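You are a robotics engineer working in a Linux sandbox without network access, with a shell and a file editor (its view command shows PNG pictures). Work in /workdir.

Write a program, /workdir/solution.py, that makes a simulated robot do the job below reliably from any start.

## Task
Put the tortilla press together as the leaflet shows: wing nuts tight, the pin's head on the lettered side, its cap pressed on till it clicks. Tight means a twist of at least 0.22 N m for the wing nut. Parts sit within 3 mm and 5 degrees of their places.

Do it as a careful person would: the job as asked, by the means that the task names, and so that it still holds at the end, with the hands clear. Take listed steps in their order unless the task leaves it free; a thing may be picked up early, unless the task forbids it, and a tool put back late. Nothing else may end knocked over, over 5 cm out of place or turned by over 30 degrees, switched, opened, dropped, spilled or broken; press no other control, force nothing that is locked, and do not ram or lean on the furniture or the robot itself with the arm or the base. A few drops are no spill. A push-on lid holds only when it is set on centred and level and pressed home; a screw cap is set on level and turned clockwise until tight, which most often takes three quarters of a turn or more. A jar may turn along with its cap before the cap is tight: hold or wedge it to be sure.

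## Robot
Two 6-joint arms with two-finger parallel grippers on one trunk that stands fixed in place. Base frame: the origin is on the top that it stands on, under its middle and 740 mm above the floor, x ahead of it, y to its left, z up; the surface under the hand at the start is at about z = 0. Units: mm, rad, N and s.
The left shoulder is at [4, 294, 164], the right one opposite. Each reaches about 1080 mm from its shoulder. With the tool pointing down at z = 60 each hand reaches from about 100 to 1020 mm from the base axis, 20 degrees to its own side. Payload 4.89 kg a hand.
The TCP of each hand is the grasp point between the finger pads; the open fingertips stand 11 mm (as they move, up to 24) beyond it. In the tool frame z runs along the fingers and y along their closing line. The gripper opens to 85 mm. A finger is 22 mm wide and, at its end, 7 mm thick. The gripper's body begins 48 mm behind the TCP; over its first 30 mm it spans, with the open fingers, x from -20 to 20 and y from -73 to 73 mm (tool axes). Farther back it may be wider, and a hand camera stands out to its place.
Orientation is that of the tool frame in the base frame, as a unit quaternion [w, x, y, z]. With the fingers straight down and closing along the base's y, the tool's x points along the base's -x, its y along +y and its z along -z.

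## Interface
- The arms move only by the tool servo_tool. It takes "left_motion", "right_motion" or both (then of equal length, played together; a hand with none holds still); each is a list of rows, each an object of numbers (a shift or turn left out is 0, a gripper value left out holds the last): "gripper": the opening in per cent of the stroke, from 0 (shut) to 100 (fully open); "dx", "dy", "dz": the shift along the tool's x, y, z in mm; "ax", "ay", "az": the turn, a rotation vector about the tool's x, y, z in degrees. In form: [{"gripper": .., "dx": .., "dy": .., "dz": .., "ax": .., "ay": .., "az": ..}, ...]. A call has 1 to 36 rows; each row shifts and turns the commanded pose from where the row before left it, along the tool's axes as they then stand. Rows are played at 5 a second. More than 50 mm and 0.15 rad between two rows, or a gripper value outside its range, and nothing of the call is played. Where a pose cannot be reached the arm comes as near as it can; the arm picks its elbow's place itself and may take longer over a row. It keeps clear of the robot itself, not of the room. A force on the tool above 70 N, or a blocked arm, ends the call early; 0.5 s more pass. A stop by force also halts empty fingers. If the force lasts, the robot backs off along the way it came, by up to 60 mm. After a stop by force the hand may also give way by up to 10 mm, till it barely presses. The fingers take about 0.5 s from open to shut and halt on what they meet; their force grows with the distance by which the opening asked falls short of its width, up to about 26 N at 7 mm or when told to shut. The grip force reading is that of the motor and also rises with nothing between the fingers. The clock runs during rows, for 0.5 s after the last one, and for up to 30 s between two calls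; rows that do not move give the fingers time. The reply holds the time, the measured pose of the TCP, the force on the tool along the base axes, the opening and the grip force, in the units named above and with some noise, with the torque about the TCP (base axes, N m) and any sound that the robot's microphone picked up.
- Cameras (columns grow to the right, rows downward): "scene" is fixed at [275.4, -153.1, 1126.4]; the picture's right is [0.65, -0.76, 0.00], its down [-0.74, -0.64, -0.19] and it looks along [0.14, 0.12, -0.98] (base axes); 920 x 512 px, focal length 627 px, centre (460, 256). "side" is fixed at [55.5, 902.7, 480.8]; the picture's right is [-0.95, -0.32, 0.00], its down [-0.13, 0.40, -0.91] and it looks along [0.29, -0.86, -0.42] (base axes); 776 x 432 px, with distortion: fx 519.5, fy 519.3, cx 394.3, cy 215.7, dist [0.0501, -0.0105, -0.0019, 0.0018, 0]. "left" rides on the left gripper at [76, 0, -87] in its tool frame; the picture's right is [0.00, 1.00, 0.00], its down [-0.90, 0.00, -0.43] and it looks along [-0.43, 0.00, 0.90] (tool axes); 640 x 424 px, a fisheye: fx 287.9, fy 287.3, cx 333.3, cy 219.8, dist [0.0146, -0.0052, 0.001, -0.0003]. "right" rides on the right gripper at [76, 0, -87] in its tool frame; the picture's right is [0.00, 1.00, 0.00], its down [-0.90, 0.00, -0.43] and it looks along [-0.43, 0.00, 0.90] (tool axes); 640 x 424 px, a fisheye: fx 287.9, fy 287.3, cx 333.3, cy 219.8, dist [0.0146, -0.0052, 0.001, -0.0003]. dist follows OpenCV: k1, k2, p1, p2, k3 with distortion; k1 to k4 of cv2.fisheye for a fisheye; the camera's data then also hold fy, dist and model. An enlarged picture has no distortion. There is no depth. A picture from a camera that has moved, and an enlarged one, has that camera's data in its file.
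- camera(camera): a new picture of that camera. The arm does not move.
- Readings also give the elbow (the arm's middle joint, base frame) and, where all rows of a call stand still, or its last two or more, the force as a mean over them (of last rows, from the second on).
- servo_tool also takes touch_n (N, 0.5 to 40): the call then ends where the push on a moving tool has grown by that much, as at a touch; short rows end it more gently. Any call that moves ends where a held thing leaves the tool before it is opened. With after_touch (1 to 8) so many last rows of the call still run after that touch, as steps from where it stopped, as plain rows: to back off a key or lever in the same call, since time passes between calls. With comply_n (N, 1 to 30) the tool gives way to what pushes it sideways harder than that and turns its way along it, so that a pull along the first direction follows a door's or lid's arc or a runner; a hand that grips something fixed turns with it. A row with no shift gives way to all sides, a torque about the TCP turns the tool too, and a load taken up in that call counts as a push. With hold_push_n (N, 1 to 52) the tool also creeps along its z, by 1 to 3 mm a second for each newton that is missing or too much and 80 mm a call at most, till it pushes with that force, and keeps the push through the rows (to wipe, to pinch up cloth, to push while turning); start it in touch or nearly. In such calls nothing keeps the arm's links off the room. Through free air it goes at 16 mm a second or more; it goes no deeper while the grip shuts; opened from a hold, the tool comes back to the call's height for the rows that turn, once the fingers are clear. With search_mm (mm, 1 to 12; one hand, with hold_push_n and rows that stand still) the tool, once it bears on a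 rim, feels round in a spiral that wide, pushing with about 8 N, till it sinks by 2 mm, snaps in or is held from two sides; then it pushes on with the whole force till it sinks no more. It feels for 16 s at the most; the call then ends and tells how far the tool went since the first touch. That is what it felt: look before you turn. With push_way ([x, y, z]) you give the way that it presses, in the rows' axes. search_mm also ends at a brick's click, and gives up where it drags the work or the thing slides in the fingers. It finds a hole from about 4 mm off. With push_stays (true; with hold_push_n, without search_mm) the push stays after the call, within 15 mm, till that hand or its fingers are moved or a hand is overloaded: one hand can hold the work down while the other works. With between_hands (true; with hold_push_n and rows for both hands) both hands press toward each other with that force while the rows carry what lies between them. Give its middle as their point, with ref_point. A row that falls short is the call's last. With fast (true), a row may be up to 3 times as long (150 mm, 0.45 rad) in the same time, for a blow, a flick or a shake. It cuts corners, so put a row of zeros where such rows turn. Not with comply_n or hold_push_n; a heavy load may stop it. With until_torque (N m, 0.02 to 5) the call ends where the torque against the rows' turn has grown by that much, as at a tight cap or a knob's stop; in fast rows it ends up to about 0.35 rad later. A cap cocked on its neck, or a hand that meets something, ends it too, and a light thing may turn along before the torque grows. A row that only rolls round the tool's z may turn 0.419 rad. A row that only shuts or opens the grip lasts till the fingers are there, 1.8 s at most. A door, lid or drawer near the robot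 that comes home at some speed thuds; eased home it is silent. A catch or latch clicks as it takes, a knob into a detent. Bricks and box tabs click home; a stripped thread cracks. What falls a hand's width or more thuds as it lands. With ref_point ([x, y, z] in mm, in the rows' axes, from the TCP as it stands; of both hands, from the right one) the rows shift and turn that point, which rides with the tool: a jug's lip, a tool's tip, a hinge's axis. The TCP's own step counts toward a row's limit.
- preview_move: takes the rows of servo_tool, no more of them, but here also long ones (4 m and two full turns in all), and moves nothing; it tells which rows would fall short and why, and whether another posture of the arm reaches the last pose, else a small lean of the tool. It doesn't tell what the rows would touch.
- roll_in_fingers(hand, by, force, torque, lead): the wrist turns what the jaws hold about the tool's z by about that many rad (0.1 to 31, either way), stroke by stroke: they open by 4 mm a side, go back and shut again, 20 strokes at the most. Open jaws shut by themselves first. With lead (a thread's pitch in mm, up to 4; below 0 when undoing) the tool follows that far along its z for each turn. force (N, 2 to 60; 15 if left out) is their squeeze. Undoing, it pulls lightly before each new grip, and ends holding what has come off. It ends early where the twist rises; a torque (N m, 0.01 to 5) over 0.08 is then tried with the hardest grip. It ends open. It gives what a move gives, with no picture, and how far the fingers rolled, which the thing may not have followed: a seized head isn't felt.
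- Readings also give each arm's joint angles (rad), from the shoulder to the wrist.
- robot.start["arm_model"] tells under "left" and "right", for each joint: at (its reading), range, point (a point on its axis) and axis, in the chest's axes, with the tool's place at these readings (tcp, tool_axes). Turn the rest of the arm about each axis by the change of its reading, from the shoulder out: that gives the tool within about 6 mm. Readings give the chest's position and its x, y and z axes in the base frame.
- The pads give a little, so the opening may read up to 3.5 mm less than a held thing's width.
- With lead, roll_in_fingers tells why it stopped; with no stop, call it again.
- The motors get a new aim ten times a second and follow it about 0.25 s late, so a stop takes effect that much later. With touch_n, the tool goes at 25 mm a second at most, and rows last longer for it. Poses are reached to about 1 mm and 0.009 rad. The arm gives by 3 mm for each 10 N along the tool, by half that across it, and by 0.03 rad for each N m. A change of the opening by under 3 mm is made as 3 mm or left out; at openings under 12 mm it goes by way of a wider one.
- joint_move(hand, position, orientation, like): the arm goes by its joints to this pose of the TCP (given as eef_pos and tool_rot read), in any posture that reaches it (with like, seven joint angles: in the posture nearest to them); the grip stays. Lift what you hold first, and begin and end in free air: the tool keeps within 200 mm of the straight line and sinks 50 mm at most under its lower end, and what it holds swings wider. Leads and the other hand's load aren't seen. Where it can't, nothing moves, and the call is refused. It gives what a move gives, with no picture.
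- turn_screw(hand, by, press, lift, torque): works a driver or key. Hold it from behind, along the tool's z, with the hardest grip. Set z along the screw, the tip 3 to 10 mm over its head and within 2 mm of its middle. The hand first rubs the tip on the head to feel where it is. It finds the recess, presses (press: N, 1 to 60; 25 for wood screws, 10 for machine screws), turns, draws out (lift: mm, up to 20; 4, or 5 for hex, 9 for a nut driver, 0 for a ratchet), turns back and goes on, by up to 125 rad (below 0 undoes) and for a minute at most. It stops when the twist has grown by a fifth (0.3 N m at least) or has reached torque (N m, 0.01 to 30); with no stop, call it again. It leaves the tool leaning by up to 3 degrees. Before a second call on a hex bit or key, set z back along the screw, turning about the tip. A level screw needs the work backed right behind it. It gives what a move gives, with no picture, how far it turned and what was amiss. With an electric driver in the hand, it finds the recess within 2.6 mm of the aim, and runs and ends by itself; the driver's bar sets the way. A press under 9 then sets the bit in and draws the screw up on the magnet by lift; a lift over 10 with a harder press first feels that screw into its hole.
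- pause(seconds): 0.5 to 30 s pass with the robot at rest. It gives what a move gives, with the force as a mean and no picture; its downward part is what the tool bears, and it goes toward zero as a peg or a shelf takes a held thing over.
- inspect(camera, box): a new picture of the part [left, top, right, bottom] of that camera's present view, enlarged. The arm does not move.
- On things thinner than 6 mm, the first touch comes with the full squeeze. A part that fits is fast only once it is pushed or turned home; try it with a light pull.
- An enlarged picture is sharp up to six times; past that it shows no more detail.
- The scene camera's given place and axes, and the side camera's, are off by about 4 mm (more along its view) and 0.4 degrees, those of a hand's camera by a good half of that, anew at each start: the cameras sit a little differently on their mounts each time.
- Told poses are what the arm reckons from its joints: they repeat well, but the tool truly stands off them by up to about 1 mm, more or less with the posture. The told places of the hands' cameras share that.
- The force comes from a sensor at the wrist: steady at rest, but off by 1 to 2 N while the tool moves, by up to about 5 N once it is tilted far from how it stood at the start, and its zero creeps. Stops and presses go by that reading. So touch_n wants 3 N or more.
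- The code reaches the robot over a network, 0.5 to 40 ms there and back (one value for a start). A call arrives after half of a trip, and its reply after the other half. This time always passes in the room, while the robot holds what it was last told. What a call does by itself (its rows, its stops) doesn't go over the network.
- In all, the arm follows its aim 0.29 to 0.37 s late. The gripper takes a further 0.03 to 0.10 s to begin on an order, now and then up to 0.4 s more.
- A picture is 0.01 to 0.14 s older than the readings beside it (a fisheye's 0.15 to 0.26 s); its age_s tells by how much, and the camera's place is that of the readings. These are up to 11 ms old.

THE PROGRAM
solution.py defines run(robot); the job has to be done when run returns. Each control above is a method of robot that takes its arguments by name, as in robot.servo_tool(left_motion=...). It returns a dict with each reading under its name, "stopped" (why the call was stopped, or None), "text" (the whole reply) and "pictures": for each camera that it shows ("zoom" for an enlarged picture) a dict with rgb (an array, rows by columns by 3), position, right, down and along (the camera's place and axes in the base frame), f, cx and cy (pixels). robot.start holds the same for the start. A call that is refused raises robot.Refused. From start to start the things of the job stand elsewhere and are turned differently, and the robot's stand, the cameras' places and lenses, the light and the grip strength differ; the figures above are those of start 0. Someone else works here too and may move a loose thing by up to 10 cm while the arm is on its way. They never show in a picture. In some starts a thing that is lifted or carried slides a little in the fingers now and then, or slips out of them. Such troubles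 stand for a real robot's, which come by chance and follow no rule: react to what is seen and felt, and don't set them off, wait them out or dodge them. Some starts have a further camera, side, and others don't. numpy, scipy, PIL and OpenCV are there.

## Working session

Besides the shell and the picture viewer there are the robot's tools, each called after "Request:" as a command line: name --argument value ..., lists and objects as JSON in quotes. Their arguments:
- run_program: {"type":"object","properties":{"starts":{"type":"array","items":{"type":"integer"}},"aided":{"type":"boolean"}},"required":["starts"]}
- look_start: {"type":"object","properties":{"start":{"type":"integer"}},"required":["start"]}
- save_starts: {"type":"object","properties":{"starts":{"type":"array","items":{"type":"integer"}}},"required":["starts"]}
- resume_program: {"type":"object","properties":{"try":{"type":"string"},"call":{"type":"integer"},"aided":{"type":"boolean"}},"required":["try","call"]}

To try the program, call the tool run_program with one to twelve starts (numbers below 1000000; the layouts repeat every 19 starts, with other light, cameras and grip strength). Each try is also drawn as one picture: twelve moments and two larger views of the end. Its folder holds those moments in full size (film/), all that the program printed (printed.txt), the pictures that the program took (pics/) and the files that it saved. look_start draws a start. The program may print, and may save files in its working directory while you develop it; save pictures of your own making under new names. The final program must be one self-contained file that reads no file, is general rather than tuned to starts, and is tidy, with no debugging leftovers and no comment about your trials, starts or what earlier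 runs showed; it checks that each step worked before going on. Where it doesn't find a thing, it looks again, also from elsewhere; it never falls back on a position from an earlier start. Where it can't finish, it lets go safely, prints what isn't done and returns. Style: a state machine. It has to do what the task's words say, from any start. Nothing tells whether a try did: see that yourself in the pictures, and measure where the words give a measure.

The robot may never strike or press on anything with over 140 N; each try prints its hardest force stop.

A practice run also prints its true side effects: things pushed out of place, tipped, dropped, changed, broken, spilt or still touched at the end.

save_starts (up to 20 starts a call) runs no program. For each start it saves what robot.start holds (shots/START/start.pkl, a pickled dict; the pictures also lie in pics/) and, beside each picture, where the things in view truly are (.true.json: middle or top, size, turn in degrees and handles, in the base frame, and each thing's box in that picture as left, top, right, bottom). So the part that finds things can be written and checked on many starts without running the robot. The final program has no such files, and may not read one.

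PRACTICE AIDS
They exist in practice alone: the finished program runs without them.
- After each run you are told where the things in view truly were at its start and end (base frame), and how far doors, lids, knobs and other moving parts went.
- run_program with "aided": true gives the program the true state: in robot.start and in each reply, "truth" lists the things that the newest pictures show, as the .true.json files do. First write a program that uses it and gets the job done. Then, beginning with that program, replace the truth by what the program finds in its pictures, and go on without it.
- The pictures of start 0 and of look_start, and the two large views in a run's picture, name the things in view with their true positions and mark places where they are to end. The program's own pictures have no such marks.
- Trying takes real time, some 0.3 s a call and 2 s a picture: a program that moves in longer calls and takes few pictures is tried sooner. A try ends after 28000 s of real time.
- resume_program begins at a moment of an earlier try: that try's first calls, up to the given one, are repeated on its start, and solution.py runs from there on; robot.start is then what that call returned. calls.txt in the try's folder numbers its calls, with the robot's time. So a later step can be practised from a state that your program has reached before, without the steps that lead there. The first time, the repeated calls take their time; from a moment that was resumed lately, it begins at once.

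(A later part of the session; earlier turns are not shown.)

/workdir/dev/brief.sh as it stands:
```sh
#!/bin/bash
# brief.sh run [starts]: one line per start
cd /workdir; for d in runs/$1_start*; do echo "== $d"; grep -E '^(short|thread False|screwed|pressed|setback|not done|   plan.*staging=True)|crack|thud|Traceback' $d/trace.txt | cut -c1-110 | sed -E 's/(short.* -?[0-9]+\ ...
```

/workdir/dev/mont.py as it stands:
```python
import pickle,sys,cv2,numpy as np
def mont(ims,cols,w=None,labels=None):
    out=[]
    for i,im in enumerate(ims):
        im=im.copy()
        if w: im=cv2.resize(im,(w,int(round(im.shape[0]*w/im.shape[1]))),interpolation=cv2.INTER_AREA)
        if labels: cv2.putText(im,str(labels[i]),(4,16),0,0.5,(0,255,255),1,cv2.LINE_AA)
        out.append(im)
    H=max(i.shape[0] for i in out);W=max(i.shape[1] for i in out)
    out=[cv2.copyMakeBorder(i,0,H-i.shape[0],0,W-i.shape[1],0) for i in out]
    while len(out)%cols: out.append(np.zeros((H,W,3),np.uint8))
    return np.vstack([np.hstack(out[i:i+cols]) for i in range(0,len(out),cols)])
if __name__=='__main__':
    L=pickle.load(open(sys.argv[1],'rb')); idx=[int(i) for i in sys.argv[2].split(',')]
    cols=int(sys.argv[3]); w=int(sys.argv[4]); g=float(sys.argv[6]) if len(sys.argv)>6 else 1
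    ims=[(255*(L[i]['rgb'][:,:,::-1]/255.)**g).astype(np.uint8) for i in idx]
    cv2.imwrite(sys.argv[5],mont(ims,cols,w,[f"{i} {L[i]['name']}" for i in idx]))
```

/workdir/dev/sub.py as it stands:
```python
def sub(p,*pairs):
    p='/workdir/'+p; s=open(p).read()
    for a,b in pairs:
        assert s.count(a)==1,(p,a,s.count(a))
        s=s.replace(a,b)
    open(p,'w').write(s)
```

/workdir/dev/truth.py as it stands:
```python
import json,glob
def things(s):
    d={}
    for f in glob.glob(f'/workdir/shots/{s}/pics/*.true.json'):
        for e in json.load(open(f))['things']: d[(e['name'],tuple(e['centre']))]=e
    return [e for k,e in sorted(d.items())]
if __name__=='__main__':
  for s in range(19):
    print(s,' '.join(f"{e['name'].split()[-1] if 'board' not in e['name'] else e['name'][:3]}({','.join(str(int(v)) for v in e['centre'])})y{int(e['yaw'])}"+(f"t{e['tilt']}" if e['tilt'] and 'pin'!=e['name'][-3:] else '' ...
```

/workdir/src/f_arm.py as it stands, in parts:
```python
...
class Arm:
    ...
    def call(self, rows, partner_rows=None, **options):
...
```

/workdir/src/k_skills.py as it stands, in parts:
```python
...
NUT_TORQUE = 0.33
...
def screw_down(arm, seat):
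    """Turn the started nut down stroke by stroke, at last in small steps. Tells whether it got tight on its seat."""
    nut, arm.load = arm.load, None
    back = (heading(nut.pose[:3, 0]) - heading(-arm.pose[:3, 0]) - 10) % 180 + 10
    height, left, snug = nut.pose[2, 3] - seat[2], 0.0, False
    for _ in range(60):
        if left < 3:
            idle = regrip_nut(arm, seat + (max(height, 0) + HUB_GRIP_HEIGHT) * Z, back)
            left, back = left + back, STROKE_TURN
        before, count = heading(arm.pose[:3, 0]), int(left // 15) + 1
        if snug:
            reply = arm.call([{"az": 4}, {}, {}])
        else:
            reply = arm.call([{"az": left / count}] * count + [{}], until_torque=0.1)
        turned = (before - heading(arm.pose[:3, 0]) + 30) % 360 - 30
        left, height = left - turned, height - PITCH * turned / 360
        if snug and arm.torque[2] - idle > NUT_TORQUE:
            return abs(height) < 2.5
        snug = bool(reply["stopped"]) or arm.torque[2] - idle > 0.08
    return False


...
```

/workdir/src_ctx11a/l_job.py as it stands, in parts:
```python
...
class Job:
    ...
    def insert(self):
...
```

```bash
cd /workdir && python3 - <<'EOF'
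import sys; sys.path.insert(0,'dev')
from sub import sub
sub('src/k_skills.py',('''            reply = arm.call([{"az": 4}, {}, {}])''','''            reply = arm.call([{"az": 2 if arm.torque[2] - idle > NUT_TORQUE / 2 else 4}, {}, {}])'''))
EOF
python3 dev/mk.py None
```

```text
2715 solution.py
```

Request:
run_program --starts '[63,64,65,66,67,68,69,70,71,72,73,74]'

```text
start 63: the program ran to its end; ended at 1133 s after 526 calls; force stops 0; side effects: none; picture: runs/050_start63/film.png
truly, at the start (base frame, mm): press base middle [345.0, -5.0, 56.0], turned -85.0 degrees; top plate middle [377.0, 337.0, 38.0], turned -90.0 degrees; press lever middle [228.0, 338.0, 22.0], turned -90.0 degrees; lever pin middle [342.0, -362.0, 21.0], turned -91.0 degrees; bearing block middle [261.0, -216.0, 22.0], turned 17.0 degrees; washer middle [352.0, -237.0, 19.0], turned -1.0 degrees; bearing block middle [465.0, -393.0, 18.0], turned 55.0 degrees; washer middle [351.0, -297.0, 19.0], turned -1.0 degrees; pin cap middle [416.0, -292.0, 19.0], turned 167.0 degrees; wing nut middle [200.0, -168.0, 10.0], turned -47.0 degrees; wing nut middle [356.0, -423.0, 10.0], turned -72.0 degrees; press leaflet middle [570.0, 10.0, 133.0], turned -91.0 degrees; fittings board middle [331.0, -297.0, 11.0], turned -91.0 degrees
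truly, at the end (base frame, mm): press base middle [344.0, -6.0, 56.0], turned -85.0 degrees; top plate middle [345.0, -15.0, 52.0], turned -85.0 degrees; press lever middle [343.0, 3.0, 92.0], turned -86.0 degrees; lever pin middle [332.0, 121.0, 91.0], turned -85.0 degrees; bearing block middle [299.0, -131.0, 36.0], turned -85.0 degrees; washer middle [411.0, -135.0, 49.0], turned 57.0 degrees; bearing block middle [411.0, -122.0, 36.0], turned -85.0 degrees; washer middle [299.0, -143.0, 49.0], turned 94.0 degrees; pin cap middle [375.0, 125.0, 91.0], turned -85.0 degrees; wing nut middle [411.0, -135.0, 60.0], turned -34.0 degrees; wing nut middle [299.0, -144.0, 60.0], turned -89.0 degrees
end t 1132.6 calls 526

start 64: the program ran to its end; ended at 1246 s after 594 calls; force stops 0; side effects: none; picture: runs/050_start64/film.png
truly, at the start (base frame, mm): press base middle [389.0, 63.0, 56.0], turned 89.0 degrees; top plate middle [444.0, 403.0, 38.0], turned 15.0 degrees; press lever middle [278.0, 375.0, 22.0], turned -90.0 degrees; lever pin middle [393.0, -312.0, 21.0], turned -90.0 degrees; bearing block middle [335.0, -107.0, 12.0], turned 7.0 degrees; washer middle [401.0, -187.0, 19.0], turned 0.0 degrees; bearing block middle [236.0, -138.0, 12.0], turned -131.0 degrees; washer middle [401.0, -247.0, 19.0], turned 0.0 degrees; pin cap middle [429.0, -354.0, 19.0], turned -137.0 degrees; wing nut middle [235.0, -243.0, 10.0], turned 7.0 degrees; wing nut middle [511.0, -299.0, 14.0], turned 2.0 degrees; press leaflet middle [623.0, 50.0, 133.0], turned -90.0 degrees; fittings board middle [381.0, -247.0, 11.0], turned -90.0 degrees; plate board middle [388.0, 375.0, 5.0], turned -90.0 degrees
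truly, at the end (base frame, mm): press base middle [388.0, 63.0, 56.0], turned 89.0 degrees; top plate middle [389.0, 73.0, 52.0], turned 89.0 degrees; press lever middle [388.0, 54.0, 92.0], turned 88.0 degrees; lever pin middle [388.0, -65.0, 91.0], turned 89.0 degrees; bearing block middle [334.0, 185.0, 36.0], turned 89.0 degrees; washer middle [335.0, 198.0, 49.0], turned 66.0 degrees; bearing block middle [447.0, 183.0, 36.0], turned 89.0 degrees; washer middle [447.0, 196.0, 49.0], turned -66.0 degrees; pin cap middle [345.0, -64.0, 91.0], turned -91.0 degrees; wing nut middle [334.0, 198.0, 60.0], turned 149.0 degrees; wing nut middle [446.0, 196.0, 60.0], turned 26.0 degrees; plate board middle [388.0, 375.0, 5.0], turned -90.0 degrees
end t 1245.8 calls 594

start 65: the program ran to its end; ended at 1231 s after 591 calls; force stops 0; side effects: none; picture: runs/050_start65/film.png
truly, at the start (base frame, mm): press base middle [346.0, -47.0, 56.0], turned -89.0 degrees; top plate middle [358.0, 309.0, 38.0], turned -95.0 degrees; press lever middle [201.0, 105.0, 20.0], turned -91.0 degrees; lever pin middle [340.0, -405.0, 21.0], turned -90.0 degrees; bearing block middle [391.0, -461.0, 19.0], turned 107.0 degrees; washer middle [348.0, -280.0, 19.0], turned 0.0 degrees; bearing block middle [445.0, -349.0, 22.0], turned -54.0 degrees; washer middle [348.0, -340.0, 19.0], turned 0.0 degrees; pin cap middle [169.0, -184.0, 9.0], turned -71.0 degrees; wing nut middle [145.0, -230.0, 10.0], turned 1.0 degrees; wing nut middle [237.0, -317.0, 20.0], turned -48.0 degrees; press leaflet middle [573.0, -50.0, 133.0], turned -90.0 degrees; fittings board middle [328.0, -340.0, 11.0], turned -90.0 degrees; plate board middle [338.0, 275.0,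 5.0], turned -90.0 degrees
truly, at the end (base frame, mm): press base middle [345.0, -49.0, 56.0], turned -89.0 degrees; top plate middle [346.0, -58.0, 52.0], turned -90.0 degrees; press lever middle [346.0, -40.0, 92.0], turned -89.0 degrees; lever pin middle [342.0, 79.0, 91.0], turned -89.0 degrees; bearing block middle [291.0, -171.0, 36.0], turned -90.0 degrees; washer middle [403.0, -182.0, 49.0], turned 76.0 degrees; bearing block middle [403.0, -169.0, 36.0], turned -89.0 degrees; washer middle [291.0, -184.0, 49.0], turned 113.0 degrees; pin cap middle [385.0, 80.0, 91.0], turned 91.0 degrees; wing nut middle [291.0, -183.0, 60.0], turned 6.0 degrees; wing nut middle [403.0, -182.0, 60.0], turned -4.0 degrees; fittings board middle [328.0, -340.0, 11.0], turned -90.0 degrees
setback: the cap has slid too far in the fingers
end t 1231.5 calls 591

start 66: the program ran to its end; ended at 1262 s after 567 calls; force stops 0; side effects: none; picture: runs/050_start66/film.png
truly, at the start (base frame, mm): press base middle [319.0, -56.0, 56.0], turned -85.0 degrees; top plate middle [389.0, 317.0, 38.0], turned 58.0 degrees; press lever middle [172.0, 258.0, 19.0], turned -114.0 degrees; lever pin middle [339.0, -405.0, 21.0], turned -90.0 degrees; bearing block middle [422.0, -463.0, 19.0], turned 84.0 degrees; washer middle [348.0, -280.0, 19.0], turned 0.0 degrees; bearing block middle [482.0, -380.0, 12.0], turned 66.0 degrees; washer middle [348.0, -340.0, 19.0], turned 0.0 degrees; pin cap middle [254.0, -321.0, 19.0], turned -105.0 degrees; wing nut middle [347.0, -477.0, 6.0], turned 133.0 degrees; wing nut middle [405.0, -354.0, 20.0], turned -2.0 degrees; press leaflet middle [573.0, -50.0, 133.0], turned -90.0 degrees; fittings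 board middle [328.0, -340.0, 11.0], turned -90.0 degrees
truly, at the end (base frame, mm): press base middle [318.0, -58.0, 56.0], turned -85.0 degrees; top plate middle [319.0, -67.0, 52.0], turned -85.0 degrees; press lever middle [317.0, -49.0, 92.0], turned -86.0 degrees; lever pin middle [306.0, 70.0, 91.0], turned -85.0 degrees; bearing block middle [272.0, -183.0, 36.0], turned -85.0 degrees; washer middle [385.0, -186.0, 49.0], turned 5.0 degrees; bearing block middle [384.0, -173.0, 36.0], turned -85.0 degrees; washer middle [273.0, -196.0, 49.0], turned 117.0 degrees; pin cap middle [349.0, 73.0, 91.0], turned 95.0 degrees; wing nut middle [273.0, -196.0, 60.0], turned -177.0 degrees; wing nut middle [385.0, -187.0, 60.0], turned -18.0 degrees; fittings board middle [328.0, -340.0, 11.0], turned -90.0 degrees
end t 1262.1 calls 567

start 67: the program ran to its end; ended at 1201 s after 575 calls; force stops 0; side effects: none; picture: runs/050_start67/film.png
truly, at the start (base frame, mm): press base middle [364.0, 64.0, 56.0], turned -89.0 degrees; top plate middle [428.0, 432.0, 38.0], turned 98.0 degrees; press lever middle [271.0, 382.0, 22.0], turned -90.0 degrees; lever pin middle [389.0, -305.0, 21.0], turned -90.0 degrees; bearing block middle [526.0, -288.0, 12.0], turned -78.0 degrees; washer middle [398.0, -180.0, 19.0], turned 0.0 degrees; bearing block middle [392.0, -384.0, 12.0], turned 171.0 degrees; washer middle [398.0, -240.0, 19.0], turned 0.0 degrees; pin cap middle [238.0, -118.0, 9.0], turned -36.0 degrees; wing nut middle [462.0, -365.0, 10.0], turned 150.0 degrees; wing nut middle [365.0, -166.0, 20.0], turned 101.0 degrees; press leaflet middle [619.0, 59.0, 133.0], turned -90.0 degrees; fittings board middle [378.0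, -240.0, 11.0], turned -90.0 degrees; plate board middle [381.0, 382.0, 5.0], turned -90.0 degrees
truly, at the end (base frame, mm): press base middle [364.0, 63.0, 56.0], turned -89.0 degrees; top plate middle [364.0, 54.0, 52.0], turned -90.0 degrees; press lever middle [364.0, 72.0, 92.0], turned -90.0 degrees; lever pin middle [361.0, 191.0, 91.0], turned -89.0 degrees; bearing block middle [422.0, -57.0, 36.0], turned -90.0 degrees; washer middle [421.0, -70.0, 49.0], turned 68.0 degrees; bearing block middle [310.0, -57.0, 36.0], turned -90.0 degrees; washer middle [309.0, -71.0, 49.0], turned 10.0 degrees; pin cap middle [404.0, 192.0, 91.0], turned 91.0 degrees; wing nut middle [309.0, -71.0, 60.0], turned 90.0 degrees; wing nut middle [421.0, -70.0, 60.0], turned -29.0 degrees; plate board middle [381.0, 382.0, 5.0], turned -90.0 degrees
setback: the block is no longer where it was seen
end t 1201.0 calls 575

start 68: the program ran to its end; ended at 1086 s after 518 calls; force stops 0; side effects: none; picture: runs/050_start68/film.png
truly, at the start (base frame, mm): press base middle [378.0, 42.0, 56.0], turned -92.0 degrees; top plate middle [432.0, 379.0, 38.0], turned -90.0 degrees; press lever middle [283.0, 378.0, 22.0], turned -90.0 degrees; lever pin middle [390.0, -305.0, 21.0], turned -90.0 degrees; bearing block middle [468.0, -182.0, 22.0], turned -90.0 degrees; washer middle [398.0, -180.0, 19.0], turned 0.0 degrees; bearing block middle [424.0, -373.0, 18.0], turned 113.0 degrees; washer middle [398.0, -240.0, 19.0], turned 0.0 degrees; pin cap middle [283.0, -393.0, 9.0], turned 58.0 degrees; wing nut middle [264.0, -343.0, 20.0], turned 155.0 degrees; wing nut middle [190.0, -132.0, 10.0], turned 166.0 degrees; press leaflet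 middle [629.0, 54.0, 133.0], turned -90.0 degrees; fittings board middle [378.0, -240.0, 11.0], turned -90.0 degrees
truly, at the end (base frame, mm): press base middle [378.0, 42.0, 56.0], turned -92.0 degrees; top plate middle [378.0, 32.0, 52.0], turned -92.0 degrees; press lever middle [379.0, 50.0, 92.0], turned -93.0 degrees; lever pin middle [382.0, 169.0, 91.0], turned -92.0 degrees; bearing block middle [429.0, -81.0, 36.0], turned -92.0 degrees; washer middle [429.0, -94.0, 49.0], turned 65.0 degrees; bearing block middle [317.0, -76.0, 36.0], turned -92.0 degrees; washer middle [317.0, -89.0, 49.0], turned 54.0 degrees; pin cap middle [425.0, 168.0, 91.0], turned -92.0 degrees; wing nut middle [428.0, -95.0, 60.0], turned -173.0 degrees; wing nut middle [317.0, -90.0, 60.0], turned 94.0 degrees; plate board middle [392.0, 379.0, 5.0], turned -90.0 degrees
end t 1086.2 calls 518

start 69: the program ran to its end; ended at 1150 s after 564 calls; force stops 0; side effects: none; picture: runs/050_start69/film.png
truly, at the start (base frame, mm): press base middle [313.0, 5.0, 56.0], turned -94.0 degrees; top plate middle [367.0, 340.0, 38.0], turned -89.0 degrees; press lever middle [221.0, 425.0, 22.0], turned -79.0 degrees; lever pin middle [340.0, -355.0, 21.0], turned -90.0 degrees; bearing block middle [500.0, -368.0, 12.0], turned -50.0 degrees; washer middle [348.0, -230.0, 19.0], turned 0.0 degrees; bearing block middle [437.0, -378.0, 22.0], turned -101.0 degrees; washer middle [348.0, -290.0, 19.0], turned 0.0 degrees; pin cap middle [422.0, -324.0, 19.0], turned 160.0 degrees; wing nut middle [218.0, -291.0, 20.0], turned -68.0 degrees; wing nut middle [377.0, -416.0, 10.0], turned -128.0 degrees; press leaflet middle [567.0, 17.0, 133.0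], turned -89.0 degrees; fittings board middle [328.0, -290.0, 11.0], turned -90.0 degrees
truly, at the end (base frame, mm): press base middle [313.0, 5.0, 56.0], turned -94.0 degrees; top plate middle [311.0, -5.0, 52.0], turned -93.0 degrees; press lever middle [314.0, 14.0, 92.0], turned -94.0 degrees; lever pin middle [320.0, 133.0, 91.0], turned -94.0 degrees; bearing block middle [249.0, -112.0, 36.0], turned -94.0 degrees; washer middle [359.0, -132.0, 49.0], turned 64.0 degrees; bearing block middle [360.0, -120.0, 36.0], turned -94.0 degrees; washer middle [248.0, -125.0, 49.0], turned 86.0 degrees; pin cap middle [363.0, 130.0, 91.0], turned -94.0 degrees; wing nut middle [360.0, -133.0, 60.0], turned -24.0 degrees; wing nut middle [248.0, -125.0, 60.0], turned -93.0 degrees
setback: a close look does not show the block
end t 1150.0 calls 564

start 70: the program ran to its end; ended at 1050 s after 498 calls; force stops 0; side effects: none; picture: runs/050_start70/film.png
truly, at the start (base frame, mm): press base middle [370.0, 52.0, 56.0], turned -94.0 degrees; top plate middle [428.0, 388.0, 38.0], turned -91.0 degrees; press lever middle [278.0, 390.0, 22.0], turned -91.0 degrees; lever pin middle [377.0, -306.0, 21.0], turned -88.0 degrees; bearing block middle [512.0, -309.0, 17.0], turned -169.0 degrees; washer middle [382.0, -180.0, 19.0], turned 2.0 degrees; bearing block middle [332.0, -379.0, 17.0], turned 74.0 degrees; washer middle [384.0, -240.0, 19.0], turned 2.0 degrees; pin cap middle [277.0, -245.0, 19.0], turned -21.0 degrees; wing nut middle [455.0, -369.0, 10.0], turned -69.0 degrees; wing nut middle [463.0, -169.0, 20.0], turned -104.0 degrees; press leaflet middle [618.0, 59.0, 133.0], turned -91.0 degrees; fittings board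 middle [364.0, -241.0, 11.0], turned -88.0 degrees; plate board middle [388.0, 388.0, 5.0], turned -91.0 degrees
truly, at the end (base frame, mm): press base middle [370.0, 51.0, 56.0], turned -94.0 degrees; top plate middle [369.0, 42.0, 52.0], turned -94.0 degrees; press lever middle [370.0, 60.0, 92.0], turned -93.0 degrees; lever pin middle [377.0, 179.0, 91.0], turned -94.0 degrees; bearing block middle [418.0, -72.0, 36.0], turned -94.0 degrees; washer middle [416.0, -87.0, 49.0], turned 64.0 degrees; bearing block middle [306.0, -65.0, 36.0], turned -94.0 degrees; washer middle [305.0, -79.0, 49.0], turned 88.0 degrees; pin cap middle [420.0, 176.0, 91.0], turned -94.0 degrees; wing nut middle [305.0, -79.0, 60.0], turned 10.0 degrees; wing nut middle [416.0, -86.0, 60.0], turned -173.0 degrees; plate board middle [388.0, 388.0, 5.0], turned -91.0 degrees
end t 1049.8 calls 498

start 71: the program ran to its end; ended at 1075 s after 502 calls; force stops 0; side effects: none; picture: runs/050_start71/film.png
truly, at the start (base frame, mm): press base middle [382.0, 62.0, 56.0], turned -85.0 degrees; top plate middle [423.0, 394.0, 38.0], turned -91.0 degrees; press lever middle [219.0, 284.0, 18.0], turned -100.0 degrees; lever pin middle [389.0, -305.0, 21.0], turned -90.0 degrees; bearing block middle [551.0, -287.0, 12.0], turned -33.0 degrees; washer middle [398.0, -180.0, 19.0], turned 0.0 degrees; bearing block middle [283.0, -363.0, 19.0], turned 45.0 degrees; washer middle [398.0, -240.0, 19.0], turned 0.0 degrees; pin cap middle [206.0, -113.0, 9.0], turned -72.0 degrees; wing nut middle [216.0, -17.0, 10.0], turned 95.0 degrees; wing nut middle [346.0, -165.0, 20.0], turned -45.0 degrees; press leaflet middle [614.0, 65.0, 133.0], turned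 -91.0 degrees; plate board middle [383.0, 394.0, 5.0], turned -91.0 degrees; fittings board middle [378.0, -240.0, 11.0], turned -90.0 degrees
truly, at the end (base frame, mm): press base middle [382.0, 61.0, 56.0], turned -85.0 degrees; top plate middle [382.0, 51.0, 52.0], turned -85.0 degrees; press lever middle [382.0, 70.0, 92.0], turned -86.0 degrees; lever pin middle [369.0, 188.0, 91.0], turned -85.0 degrees; bearing block middle [447.0, -54.0, 36.0], turned -85.0 degrees; washer middle [448.0, -68.0, 49.0], turned 74.0 degrees; bearing block middle [336.0, -64.0, 36.0], turned -85.0 degrees; washer middle [338.0, -77.0, 49.0], turned 73.0 degrees; pin cap middle [412.0, 192.0, 91.0], turned -85.0 degrees; wing nut middle [449.0, -68.0, 60.0], turned 0.0 degrees; wing nut middle [337.0, -77.0, 60.0], turned 10.0 degrees; plate board middle [383.0, 394.0, 5.0], turned -91.0 degrees
end t 1074.6 calls 502

start 72: the program ran to its end; ended at 1317 s after 619 calls; force stops 0; side effects: none; picture: runs/050_start72/film.png
truly, at the start (base frame, mm): press base middle [343.0, -4.0, 56.0], turned -89.0 degrees; top plate middle [379.0, 353.0, 38.0], turned -89.0 degrees; press lever middle [209.0, 417.0, 22.0], turned -81.0 degrees; lever pin middle [336.0, -359.0, 21.0], turned -87.0 degrees; bearing block middle [201.0, -25.0, 12.0], turned 94.0 degrees; washer middle [338.0, -233.0, 19.0], turned 3.0 degrees; bearing block middle [186.0, -283.0, 18.0], turned 136.0 degrees; washer middle [341.0, -293.0, 19.0], turned 3.0 degrees; pin cap middle [181.0, -99.0, 9.0], turned -30.0 degrees; wing nut middle [213.0, -372.0, 20.0], turned -25.0 degrees; wing nut middle [368.0, -417.0, 11.0], turned -88.0 degrees; press leaflet middle [581.0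, 31.0, 133.0], turned -89.0 degrees; plate board middle [339.0, 352.0, 5.0], turned -89.0 degrees; fittings board middle [321.0, -294.0, 11.0], turned -87.0 degrees
truly, at the end (base frame, mm): press base middle [343.0, -5.0, 56.0], turned -89.0 degrees; top plate middle [343.0, -15.0, 52.0], turned -89.0 degrees; press lever middle [343.0, 3.0, 92.0], turned -89.0 degrees; lever pin middle [339.0, 123.0, 91.0], turned -89.0 degrees; bearing block middle [289.0, -128.0, 36.0], turned -89.0 degrees; washer middle [401.0, -139.0, 49.0], turned 68.0 degrees; bearing block middle [401.0, -125.0, 36.0], turned -89.0 degrees; washer middle [289.0, -140.0, 49.0], turned 63.0 degrees; pin cap middle [382.0, 123.0, 91.0], turned 91.0 degrees; wing nut middle [289.0, -140.0, 60.0], turned -2.0 degrees; wing nut middle [401.0, -138.0, 60.0], turned -7.0 degrees; plate board middle [339.0, 352.0, 5.0], turned -89.0 degrees
setback: a close look does not show the block
setback: the nut slipped out of the fingers
end t 1316.5 calls 619

start 73: the program ran to its end; ended at 1188 s after 562 calls; force stops 0; side effects: none; picture: runs/050_start73/film.png
truly, at the start (base frame, mm): press base middle [378.0, 50.0, 56.0], turned -90.0 degrees; top plate middle [428.0, 376.0, 38.0], turned -90.0 degrees; press lever middle [229.0, 218.0, 12.0], turned -89.0 degrees; lever pin middle [390.0, -305.0, 21.0], turned -90.0 degrees; bearing block middle [528.0, -304.0, 12.0], turned 100.0 degrees; washer middle [398.0, -180.0, 19.0], turned 0.0 degrees; bearing block middle [221.0, -278.0, 12.0], turned 59.0 degrees; washer middle [398.0, -240.0, 19.0], turned 0.0 degrees; pin cap middle [253.0, -120.0, 13.0], turned 130.0 degrees; wing nut middle [310.0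, -404.0, 10.0], turned 51.0 degrees; wing nut middle [224.0, -53.0, 10.0], turned -77.0 degrees; press leaflet middle [623.0, 50.0, 133.0], turned -90.0 degrees; plate board middle [388.0, 375.0, 5.0], turned -90.0 degrees; fittings board middle [378.0, -240.0, 11.0], turned -90.0 degrees
truly, at the end (base frame, mm): press base middle [377.0, 49.0, 56.0], turned -90.0 degrees; top plate middle [378.0, 39.0, 52.0], turned -90.0 degrees; press lever middle [378.0, 57.0, 92.0], turned -90.0 degrees; lever pin middle [376.0, 177.0, 91.0], turned -90.0 degrees; bearing block middle [322.0, -71.0, 36.0], turned -90.0 degrees; washer middle [434.0, -85.0, 49.0], turned 75.0 degrees; bearing block middle [434.0, -72.0, 36.0], turned -90.0 degrees; washer middle [322.0, -85.0, 49.0], turned 75.0 degrees; pin cap middle [419.0, 177.0, 91.0], turned 90.0 degrees; wing nut middle [321.0, -85.0, 60.0], turned 10.0 degrees; wing nut middle [433.0, -85.0, 60.0], turned 173.0 degrees; plate board middle [388.0, 375.0, 5.0], turned -90.0 degrees
end t 1187.8 calls 562

start 74: the program ran to its end; ended at 2239 s after 871 calls; force stops 0; side effects: none; picture: runs/050_start74/film.png
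truly, at the start (base frame, mm): press base middle [396.0, 52.0, 56.0], turned -88.0 degrees; top plate middle [418.0, 380.0, 38.0], turned -89.0 degrees; press lever middle [268.0, 378.0, 22.0], turned -89.0 degrees; lever pin middle [390.0, -305.0, 21.0], turned -90.0 degrees; bearing block middle [472.0, -160.0, 22.0], turned -19.0 degrees; washer middle [398.0, -180.0, 19.0], turned 0.0 degrees; bearing block middle [485.0, -349.0, 22.0], turned -9.0 degrees; washer middle [398.0, -240.0, 19.0], turned 0.0 degrees; pin cap middle [528.0, -266.0, 9.0], turned -163.0 degrees; wing nut middle [552.0, -209.0, 10.0], turned 136.0 degrees; wing nut middle [342.0, -381.0, 10.0], turned -105.0 degrees; press leaflet middle [618.0, 58.0, 133.0], turned -89.0 degrees; fittings board middle [378.0, -240.0, 11.0], turned -90.0 degrees; plate board middle [378.0, 379.0, 5.0], turned -89.0 degrees
truly, at the end (base frame, mm): press base middle [396.0, 51.0, 56.0], turned -89.0 degrees; top plate middle [396.0, 42.0, 52.0], turned -89.0 degrees; press lever middle [396.0, 60.0, 92.0], turned -90.0 degrees; lever pin middle [393.0, 179.0, 91.0], turned -90.0 degrees; bearing block middle [342.0, -71.0, 36.0], turned -89.0 degrees; washer middle [454.0, -83.0, 49.0], turned 53.0 degrees; bearing block middle [454.0, -69.0, 36.0], turned -89.0 degrees; washer middle [342.0, -84.0, 49.0], turned 74.0 degrees; pin cap middle [220.0, 0.0, 9.0], turned -82.0 degrees; wing nut middle [454.0, -83.0, 60.0], turned 105.0 degrees; wing nut middle [342.0, -84.0, 60.0], turned -22.0 degrees; plate board middle [378.0, 379.0, 5.0], turned -89.0 degrees
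setback: the nut slipped out of the fingers
setback: no way to take the cap
setback: no way to take the cap
setback: no way to take the cap
setback: no way to take the cap
setback: no way to take the cap
setback: no way to take the cap
setback: no way to take the cap
setback: no way to take the cap
setback: no way to take the cap
setback: no way to take the cap
setback: no way to take the cap
setback: no way to take the cap
not done: the pin cap
end t 2239.0 calls 871
```

```bash
cd /workdir; dev/brief.sh 050; grep -n -A70 "inspect.*pin cap" runs/050_start74/trace.txt | cut -c1-200 | head -110
```

```text
== runs/050_start63
0.3|-0.5|-0.3|3.4|2.7|6.0|screwed True torque 0.45|5.1|screwed True torque 0.35|-0.3|Pright w22 g2.4 take 3.1/15deg/o36 put 0.9/20deg|0.0|-0.5|pressed True -1.1
== runs/050_start64
0.2|Pright w52 g6.2 take 1.3/15deg/o66 put 0.8/15deg|Pright w52 g3.8 take 2.5/45deg/o66 put 2.5/45deg|0.3|-0.1|2.8|3.9|Pright w14 g1.3 take 3.0/15deg/o28 put 1.0/15deg|5.8|screwed True torque 0.30|Pright w14 g0.6 take 2.3/38deg/o28 put 1.2/15deg|5.4|screwed True torque 0.33|-0.5|-0.1|0.5|pressed True -0.1
== runs/050_start65
0.2|-0.8|-0.0|3.5|4.3|Pright w36 g1.6 take 1.8/16deg/o50 put 0.8/15deg|5.2|screwed True torque 0.38|Pright w36 g1.6 take 1.8/16deg/o50 put 0.8/15deg|5.7|screwed True torque 0.37|0.4|Pright w22 g2.4 take 2.8/15deg/o36 put 0.9/20deg|0.4|setback: the cap has slid too far in the fingers|-0.2|pressed True -1.0
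== runs/050_start66
-0.0|Pright w52 g4.4 take 1.4/30deg/o66 put 2.1/45deg|-0.4|-0.5|2.6|8.9|after search 0.6|4.8|screwed True torque 0.36|Pright w36 g10.7 take 2.1/7deg/o50 put 1.5/6deg|Pright w36 g8.3 take 3.5/53deg/o50 put 1.8/40deg|4.9|screwed True torque 0.36|-0.6|Pright w22 g2.4 take 2.8/15deg/o36 put 0.9/20deg|-0.2|-0.1|pressed True -0.9
== runs/050_start67
-0.5|Pright w52 g5.6 take 1.3/1deg/o66 put 0.7/0deg|Pleft w52 g3.8 take 2.4/44deg/o66 put 2.3/45deg|setback: the block is no longer where it was seen|-0.7|Pleft w52 g4.4 take 3.3/29deg/o66 put 3.3/60deg|-0.3|3.2|2.9|4.6|screwed True torque 0.46|5.7|screwed True torque 0.41|-0.0|-0.8|1.2|pressed True 0.0
== runs/050_start68
-0.8|-0.1|-0.5|3.2|2.9|Pright w36 g1.6 take 1.8/14deg/o50 put 0.8/15deg|5.6|screwed True torque 0.36|5.6|screwed True torque 0.34|0.0|-0.4|0.6|pressed True 0.0
== runs/050_start69
0.6|setback: a close look does not show the block|-0.6|-0.6|1.7|3.0|Pright w36 g1.6 take 1.8/15deg/o50 put 0.8/15deg|6.5|screwed True torque 0.39|5.6|screwed True torque 0.50|-0.6|Pright w22 g2.4 take 3.1/15deg/o36 put 0.9/20deg|-0.4|6.8|after search -2.2|pressed True -2.3
== runs/050_start70
0.1|-0.0|0.7|3.3|1.7|4.9|screwed True torque 0.33|5.2|screwed True torque 0.38|0.4|-0.2|0.2|pressed True -0.1
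== runs/050_start71
0.5|-0.5|1.0|9.7|after search 1.2|2.7|4.4|screwed True torque 0.34|5.3|screwed True torque 0.42|-0.9|0.1|0.6|pressed True -0.5
== runs/050_start72
3.6|Pright w52 g3.9 take 3.2/33deg/o66 put 1.2/30deg|0.0|setback: a close look does not show the block|-0.6|8.6|after search 2.0|10.9|after search 2.3|Pright w36 g2.2 take 2.6/30deg/o50 put 1.2/30deg|setback: the nut slipped out of the fingers|5.5|screwed True torque 0.38|Pright w36 g2.2 take 3.1/30deg/o50 put 1.2/30deg|5.7|screwed True torque 0.36|-0.0|Pright w22 g2.4 take 3.1/15deg/o36 put 0.9/20deg|1.1|-0.1|pressed True -1.0
== runs/050_start73
0.2|Pright w24 g6.2 take 2.4/30deg/o38 put 1.4/30deg|Pright w52 g3.8 take 2.6/45deg/o66 put 3.0/45deg|-0.3|-0.2|3.1|3.7|6.1|screwed True torque 0.43|Pright w14 g1.3 take 3.0/15deg/o28 put 1.0/15deg|6.0|screwed True torque 0.40|-0.5|0.1|0.5|pressed True -0.3
== runs/050_start74
0.3|-1.2|-1.2|3.5|3.5| [236] row 18 (right hand): the held thing left the tool; the comm ['heard: thud']|setback: the nut slipped out of the fingers|9.0|after search 8.6|11.7|after search 7.7|screwed True torque 0.36|Pright w36 g8.3 take 6.0/56deg/o43 put 1.8/40deg|5.5|screwed True torque 0.50|0.0|74.8|after search -3.9|Pright w20 g1.8 take 1.4/14deg/o34 put 0.8/15deg|Pleft w20 g1.8 take 1.3/14deg/o34 put 0.8/15deg|Pleft w20 g1.8 take 1.2/14deg/o34 put 0.8/15deg|Pright w20 g1.8 take 1.3/14deg/o34 put 0.8/15deg|Pleft w20 g1.8 take 1.3/14deg/o34 put 0.8/15deg|Pright w20 g1.8 take 1.3/15deg/o34 put 0.8/15deg|Pright w20 g1.8 take 1.3/15deg/o34 put 0.8/15deg|Pleft w20 g1.8 take 1.3/14deg/o34 put 0.8/15deg|setback: no way to take the cap|setback: no way to take the cap|setback: no way to take the cap|setback: no way to take the cap|setback: no way to take the cap|setback: no way to take the cap|setback: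 no way to take the cap|setback: no way to take the cap|setback: no way to take the cap|setback: no way to take the cap|setback: no way to take the cap|setback: no way to take the cap|not done: the pin cap
263:inspect call 520 t=1056 cpu=140 mem=326 pin cap
264-   grounded cap -0.3
265-   examine cap q=0.96 moved [ -0.4   0.5  -0.6   2.2   7.  -14.8] pics [523, 525] 
266-make_plan call 525 t=1065 cpu=140 mem=326 
267-   plan right staging=True w20 g1.8 take 1.4/14deg/o34 put 0.8/15deg
268-pick call 526 t=1069 cpu=156 mem=326 
269-   confirm cap q=0.96 moved [-0.4 -0.1  0.   0.   0.1 -0. ] pics [529] 
270-   measure_hold cap q=0.95 moved [-0.5  0.   0.   0.1 -0.3  0. ] pics [535] 
271-stage call 535 t=1100 cpu=156 mem=326 
272-   [537] row 20 (right hand): the force on the tool changed by as mu 
273-choose call 540 t=1114 cpu=156 mem=326 
274:inspect call 540 t=1114 cpu=156 mem=326 pin cap
275-   grounded cap -1.0
276-   examine cap q=0.98 moved [ -0.2  -0.1   1.    1.2  -0.7 149.6] pics [543, 545] 
277-make_plan call 545 t=1125 cpu=157 mem=326 
278-   plan left staging=True w20 g1.8 take 1.3/14deg/o34 put 0.8/15deg
279-pick call 546 t=1130 cpu=181 mem=326 
280-   confirm cap q=0.96 moved [ 0.2 -0.2  0.   0.1  0.   0. ] pics [549] 
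281-   measure_hold cap q=0.96 moved [ 0.2  0.   0.3  0.1 -0.1 -0.1] pics [555] 
282-stage call 555 t=1171 cpu=181 mem=326 
283-   [557] row 19 (left hand): the force on the tool changed by as muc 
284-choose call 560 t=1182 cpu=181 mem=326 
285:inspect call 560 t=1182 cpu=181 mem=326 pin cap
286-   grounded cap -1.3
287-   examine cap q=0.96 moved [   0.4    0.     0.8   -0.8    1.5 -150.8] pics [563, 565] 
288-make_plan call 565 t=1188 cpu=182 mem=326 
289-   plan left staging=True w20 g1.8 take 1.2/14deg/o34 put 0.8/15deg
290-pick call 566 t=1193 cpu=205 mem=326 
291-   confirm cap q=0.96 moved [ 0.2 -0.5  0.   0.1 -0.   0.2] pics [569] 
292-   measure_hold cap q=0.96 moved [ 0.3  0.1  0.2  0.  -0.4  0. ] pics [575] 
293-stage call 575 t=1233 cpu=205 mem=326 
294-   [577] row 19 (left hand): the force on the tool changed by as muc 
295-choose call 580 t=1246 cpu=205 mem=326 
296:inspect call 580 t=1246 cpu=205 mem=326 pin cap
297-   grounded cap -0.9
298-   examine cap q=0.98 moved [   0.6    0.3    0.4   -1.1   -0.9 -149.5] pics [584, 586] 
299-make_plan call 586 t=1258 cpu=206 mem=326 
300-   plan right staging=True w20 g1.8 take 1.3/14deg/o34 put 0.8/15deg
301-pick call 587 t=1262 cpu=230 mem=326 
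302-   confirm cap q=0.96 moved [ 0.1  0.1  0.  -0.1  0.1  0.1] pics [590] 
303-   measure_hold cap q=0.96 moved [-0.2  0.   0.1  0.1 -0.1  0. ] pics [596] 
304-stage call 596 t=1303 cpu=231 mem=326 
305-   [598] row 19 (right hand): the force on the tool changed by as mu 
306-choose call 601 t=1314 cpu=231 mem=326 
307:inspect call 601 t=1314 cpu=231 mem=326 pin cap
308-   grounded cap -1.1
309-   examine cap q=0.98 moved [ -0.1   0.4   1.    1.1  -0.9 148.7] pics [605, 607] 
310-make_plan call 607 t=1326 cpu=231 mem=326 
311-   plan left staging=True w20 g1.8 take 1.3/14deg/o34 put 0.8/15deg
312-pick call 608 t=1331 cpu=259 mem=326 
313-   confirm cap q=0.96 moved [-0.   0.1  0.   0.1  0.1  0.1] pics [611] 
314-   measure_hold cap q=0.96 moved [-0.3  0.1  0.2 -0.1 -0.2  0.1] pics [617] 
315-stage call 617 t=1375 cpu=259 mem=326 
316-   [619] row 19 (left hand): the force on the tool changed by as muc 
317-choose call 622 t=1386 cpu=259 mem=326 
318:inspect call 622 t=1386 cpu=259 mem=326 pin cap
319-   grounded cap -0.4
320-   examine cap q=0.98 moved [   0.7    0.4   -0.    -0.2   -0.3 -148.4] pics [626, 628] 
321-make_plan call 628 t=1398 cpu=260 mem=326 
322-   plan right staging=True w20 g1.8 take 1.3/15deg/o34 put 0.8/15deg
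323-pick call 629 t=1403 cpu=288 mem=326 
324-   confirm cap q=0.96 moved [ 0.   0.3  0.  -0.1  0.  -0.1] pics [632] 
325-   measure_hold cap q=0.96 moved [-0.1  0.   0.2 -0.1 -0.3  0.1] pics [638] 
326-stage call 638 t=1447 cpu=288 mem=326 
327-   [640] row 19 (right hand): the force on the tool changed by as mu 
328-choose call 643 t=1458 cpu=288 mem=326 
329:inspect call 643 t=1458 cpu=288 mem=326 pin cap
330-   grounded cap -0.6
331-   examine cap q=0.97 moved [  0.2   0.1   0.5   1.7   0.3 151.4] pics [646, 648] 
332-make_plan call 648 t=1463 cpu=289 mem=326 
333-   plan right staging=True w20 g1.8 take 1.3/15deg/o34 put 0.8/15deg
334-pick call 649 t=1468 cpu=318 mem=326 
335-   confirm cap q=0.96 moved [ 0.2  0.1  0.  -0.   0.1  0.1] pics [652] 
336-   measure_hold cap q=0.96 moved [ 0.4  0.   0.2  0.1 -0.1  0. ] pics [658] 
337-stage call 658 t=1513 cpu=318 mem=326 
338-   [660] row 19 (right hand): the force on the tool changed by as mu 
339-choose call 663 t=1524 cpu=318 mem=326 
340:inspect call 663 t=1524 cpu=318 mem=326 pin cap
341-   grounded cap -1.1
342-   examine cap q=0.98 moved [ -0.3   0.2   0.6   0.3  -0.1 152. ] pics [667, 669] 
343-make_plan call 669 t=1537 cpu=320 mem=326 
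344-   plan left staging=True w20 g1.8 take 1.3/14deg/o34 put 0.8/15deg
345-pick call 670 t=1542 cpu=355 mem=326 
346-   confirm cap q=0.96 moved [ 0.5 -0.2  0.  -0.   0.1 -0.1] pics [673] 
347-   measure_hold cap q=0.96 moved [ 0.2 -0.   0.4 -0.  -0.2  0. ] pics [679] 
348-stage call 679 t=1588 cpu=355 mem=326 
349-   [681] row 19 (left hand): the force on the tool changed by as muc 
350-choose call 684 t=1600 cpu=355 mem=326 
351:inspect call 684 t=1600 cpu=355 mem=326 pin cap
352-   grounded cap 0.0
353-   examine cap q=0.97 moved [   0.4    0.4   -0.    -0.7   -0.6 -148. ] pics [688, 690] 
354-make_plan call 690 t=1612 cpu=356 mem=326 
355-draw_out call 691 t=1617 cpu=387 mem=326 
356-setback: no way to take the cap
357-recover call 691 t=1617 cpu=387 mem=326 
358-survey call 691 t=1617 cpu=387 mem=326 
359-    base [397, 51, 56]; plate board [378, 380, 5]; fittings board [377, -240, 11]; leaflet [620, 48, 134]; cap [219, 0, 11]
360-choose call 703 t=1663 cpu=389 mem=332 
361:inspect call 703 t=1663 cpu=389 mem=332 pin cap
362-   grounded cap -0.7
363-   examine cap q=0.98 moved [ 0.7 -0.2 -1.6 -2.6 -1.6 -7.1] pics [705, 707] 
364-make_plan call 707 t=1671 cpu=390 mem=332 
365-draw_out call 708 t=1676 cpu=421 mem=332 
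366-setback: no way to take the cap
367-recover call 708 t=1676 cpu=421 mem=332 
368-survey call 708 t=1676 cpu=421 mem=332 
369-    base [397, 51, 56]; plate board [378, 380, 5]; fittings board [377, -240, 11]; leaflet [620, 48, 134]; cap [219, 0, 7]
370-choose call 719 t=1722 cpu=423 mem=332 
371:inspect call 719 t=1722 cpu=423 mem=332 pin cap
372-   grounded cap -1.4
```

```bash
cd /workdir && sed -n 232,263p runs/050_start74/trace.txt | cut -c1-200; grep -A40 "inspect.*pin cap" runs/049_start55/trace.txt | grep -E "plan|locate"; cat dev/t57.py; sed -n '/^def state/,$p' dev/lib.py
```

```text
verify call 476 t=950 cpu=131 mem=326 
   locate_base base q=0.90 moved [-0.2 -0.   0.6 -0.  -0.  -0. ] pics [479, 481] 
   best_fit lever q=0.96 moved [ 0.1 -0.2  0.1  0.4  0.  -0. ] pics [479, 481] 
verify lever 0.2 0.4 [ 0.13 -0.12  0.15]
tick_off call 481 t=956 cpu=132 mem=326 
choose call 481 t=956 cpu=132 mem=326 
inspect call 481 t=956 cpu=132 mem=326 lever pin
   grounded pin 0.5
   examine pin q=0.78 moved [-0.1 -0.5 -0.2  0.   0.   0.1] pics [485, 487] 
verify lever pin 488.9 1.3 [482.52  71.12 -12.42]
make_plan call 487 t=967 cpu=134 mem=326 
   plan left staging=False w22 g2.5 take 4.0/15deg/o36 put 2.8/0deg
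sight_place call 488 t=972 cpu=137 mem=326 
   locate_base base q=0.88 moved [-0.1  0.2 -0.3 -0.  -0.   0.1] pics [490, 492] 
pick call 492 t=988 cpu=138 mem=326 
   confirm pin q=0.91 moved [ 0.1  0.   0.7  0.1 -0.   0. ] pics [495, 496] 
   measure_hold pin q=0.94 moved [-0.5 -0.1  0.   0.2 -0.5 -0. ] pics [502, 503] 
align call 503 t=1006 cpu=138 mem=326 
   measure_hold pin q=0.90 moved [ 0.3  0.1 -0.3 -0.2  0.6 -0. ] pics [505, 506] 
   locate_base base q=0.80 moved [-0.1 -0.1  0.  -0.  -0.   0. ] pics [490, 492, 507] 
insert call 507 t=1011 cpu=139 mem=326 
   [511] row 5 (left hand): the force on the tool changed by as much 
short 74.8
short after search -3.9
let_go call 513 t=1044 cpu=139 mem=326 
verify call 515 t=1047 cpu=139 mem=326 
   locate_base base q=0.88 moved [-0.2  4.1 -0.1 -0.  -0.  -0.7] pics [518, 520] 
   best_fit pin q=0.96 moved [ 0.8  0.2 -0.3  0.3  0.4 -0. ] pics [518, 520] 
verify lever pin 0.9 0.5 [-0.44  0.51 -0.34]
tick_off call 520 t=1056 cpu=140 mem=326 
choose call 520 t=1056 cpu=140 mem=326 
inspect call 520 t=1056 cpu=140 mem=326 pin cap
make_plan call 445 t=878 cpu=90 mem=297 
   plan right staging=True w20 g1.8 take 1.5/14deg/o34 put 0.8/15deg
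make_plan call 465 t=943 cpu=118 mem=297 
   plan left staging=True w20 g1.8 take 1.3/14deg/o34 put 0.8/15deg
make_plan call 486 t=1015 cpu=158 mem=297 
   plan right staging=False w20 g2.1 take 6.1/60deg/o34 put 4.4/30deg
   locate_base base q=0.90 moved [-0.5 -0.6  0.8  0.   0.  -0. ] pics [489, 491] 
   locate_base base q=0.90 moved [ 0.   0.   0.1  0.   0.  -0. ] pics [489, 491, 505] 
   locate_base base q=0.90 moved [-0.2 -0.1 -0.4 -0.  -0.  -0. ] pics [532, 534] 
from lib import *
for d,n,kind in [[('045_start1044',277,'washer'),('045_start1044',301,'washer'),('045_start1044',361,'washer')],[('043_start1026',208,'washer'),('038_start1031',158,'block'),('038_start1029',140,'block')]][int(sys.argv[1])]:
    job=state(d,n); room=job.room
    th=job.thing
    for a in job.arms:
        a.joints=a.linkage.solve(PARKED[a.name]); a.pose=PARKED[a.name]
    job.park=lambda a:None
    t0=time.time(); r=job.make_plan(); t1=time.time(); w=plan_drag(job.arms,th)
    print(d,n,th.kind,th.middle,r.__name__,f'{t1-t0:.0f}s',w and (w[0].name,(w[2]-w[1])[:3,3]),f'{time.time()-t1:.0f}s',flush=True)
def state(d,call):
    """Job with the room of the last snapshot before the call, fits applied, and the arms as read then."""
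    D=runlog(d); snap=[e['snap'] for e in D['log'] if e['what']=='snap' and e['snap']['n']<=call][-1]
    class R:
        start={**D['start'],**snap['start']}; Refused=KeyError
    job=Job(R)
    for k,p,e in snap['things']: job.room.things.append(Thing(k,p)); job.room.things[-1].examined=e
    job.room.front,job.room.right=snap['walls']
    for p,i in zip(job.places,snap['places']): p.thing=None if i is None else job.room.things[i]
    job.place=next((p for p in job.places if not p.thing),None)
    for a,m in zip(job.arms,snap['mounts']): a.mount=m
    r=[c[3] for c in D['calls'] if c[0]<=call and c[1]=='servo_tool'][-1]
    for a in job.arms: a.note(r)
    for e in D['log']:
        if e['what']=='fit' and snap['n']<e['n']<=call and e['q']>.5:
            t=min(job.room.all(e['kind']),key=lambda t:np.linalg.norm(t.pose[:3,3]-e['before'][:3,3]))
            if e['kind']=='base': job.move_base(e['pose'])
            else: t.pose=e['pose']; job.thing=t
    return job
OWN_MARGIN,PARTNER_MARGIN,WALL_MARGIN,THING_MARGIN=MARGINS
def why(arm,joints,width=None):
    capsules,tool=arm.linkage.capsules(joints); hand=arm.hand(tool,width); whole=np.vstack([beads(capsules[2:]),hand])
    return dict(own=round(separation(np.vstack([beads(capsules[5:]),hand]),capsules[:3])-OWN_MARGIN),own2=round(separation(hand,capsules[4:6])+12-OWN_MARGIN),
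      mast=round(separation(whole,MAST)-PARTNER_MARGIN),partner=round(separation(whole,arm.partner.body())-PARTNER_MARGIN),wall=round(arm.room.wall_distance(whole)-WALL_MARGIN),
      thing=min((round(t.distance(whole)-THING_MARGIN),t.kind) for t in arm.room.things if t is not arm.load))
np.set_printoptions(precision=2,suppress=True,linewidth=200)
def view_at(d,n,job=None):
    D=runlog(d) if isinstance(d,str) else d; d=D['dir']
    snap=[e['snap'] for e in D['log'] if e['what']=='snap'][0]
    c=[c for c in D['calls'] if c[0]==n][0]; h=c[2]['camera']
    class R: start={**D['start'],**snap['start']}
    job=Job(R); r=[c[3] for c in D['calls'] if c[0]<=n and c[1]=='servo_tool'][-1]
    for a,m in zip(job.arms,snap['mounts']): a.mount=m; a.note(r)
    arm=job.arms[h=='right']; j=json.load(open(pngs(d)[n][:-3]+'json')); pic=dict(j,rgb=png(d,n))
    R.inspect=staticmethod(lambda **k: dict(pictures=dict(zoom=pic)))
    return arm.picture(c[2]['box'])
def survey_calls(d):
    cs=[c[0] for c in runlog(d)['calls'] if c[1]=='inspect' and list(c[2]['box'])==[203,0,463,258]]
    return [cs[i:i+5] for i in range(0,len(cs),5)]
```

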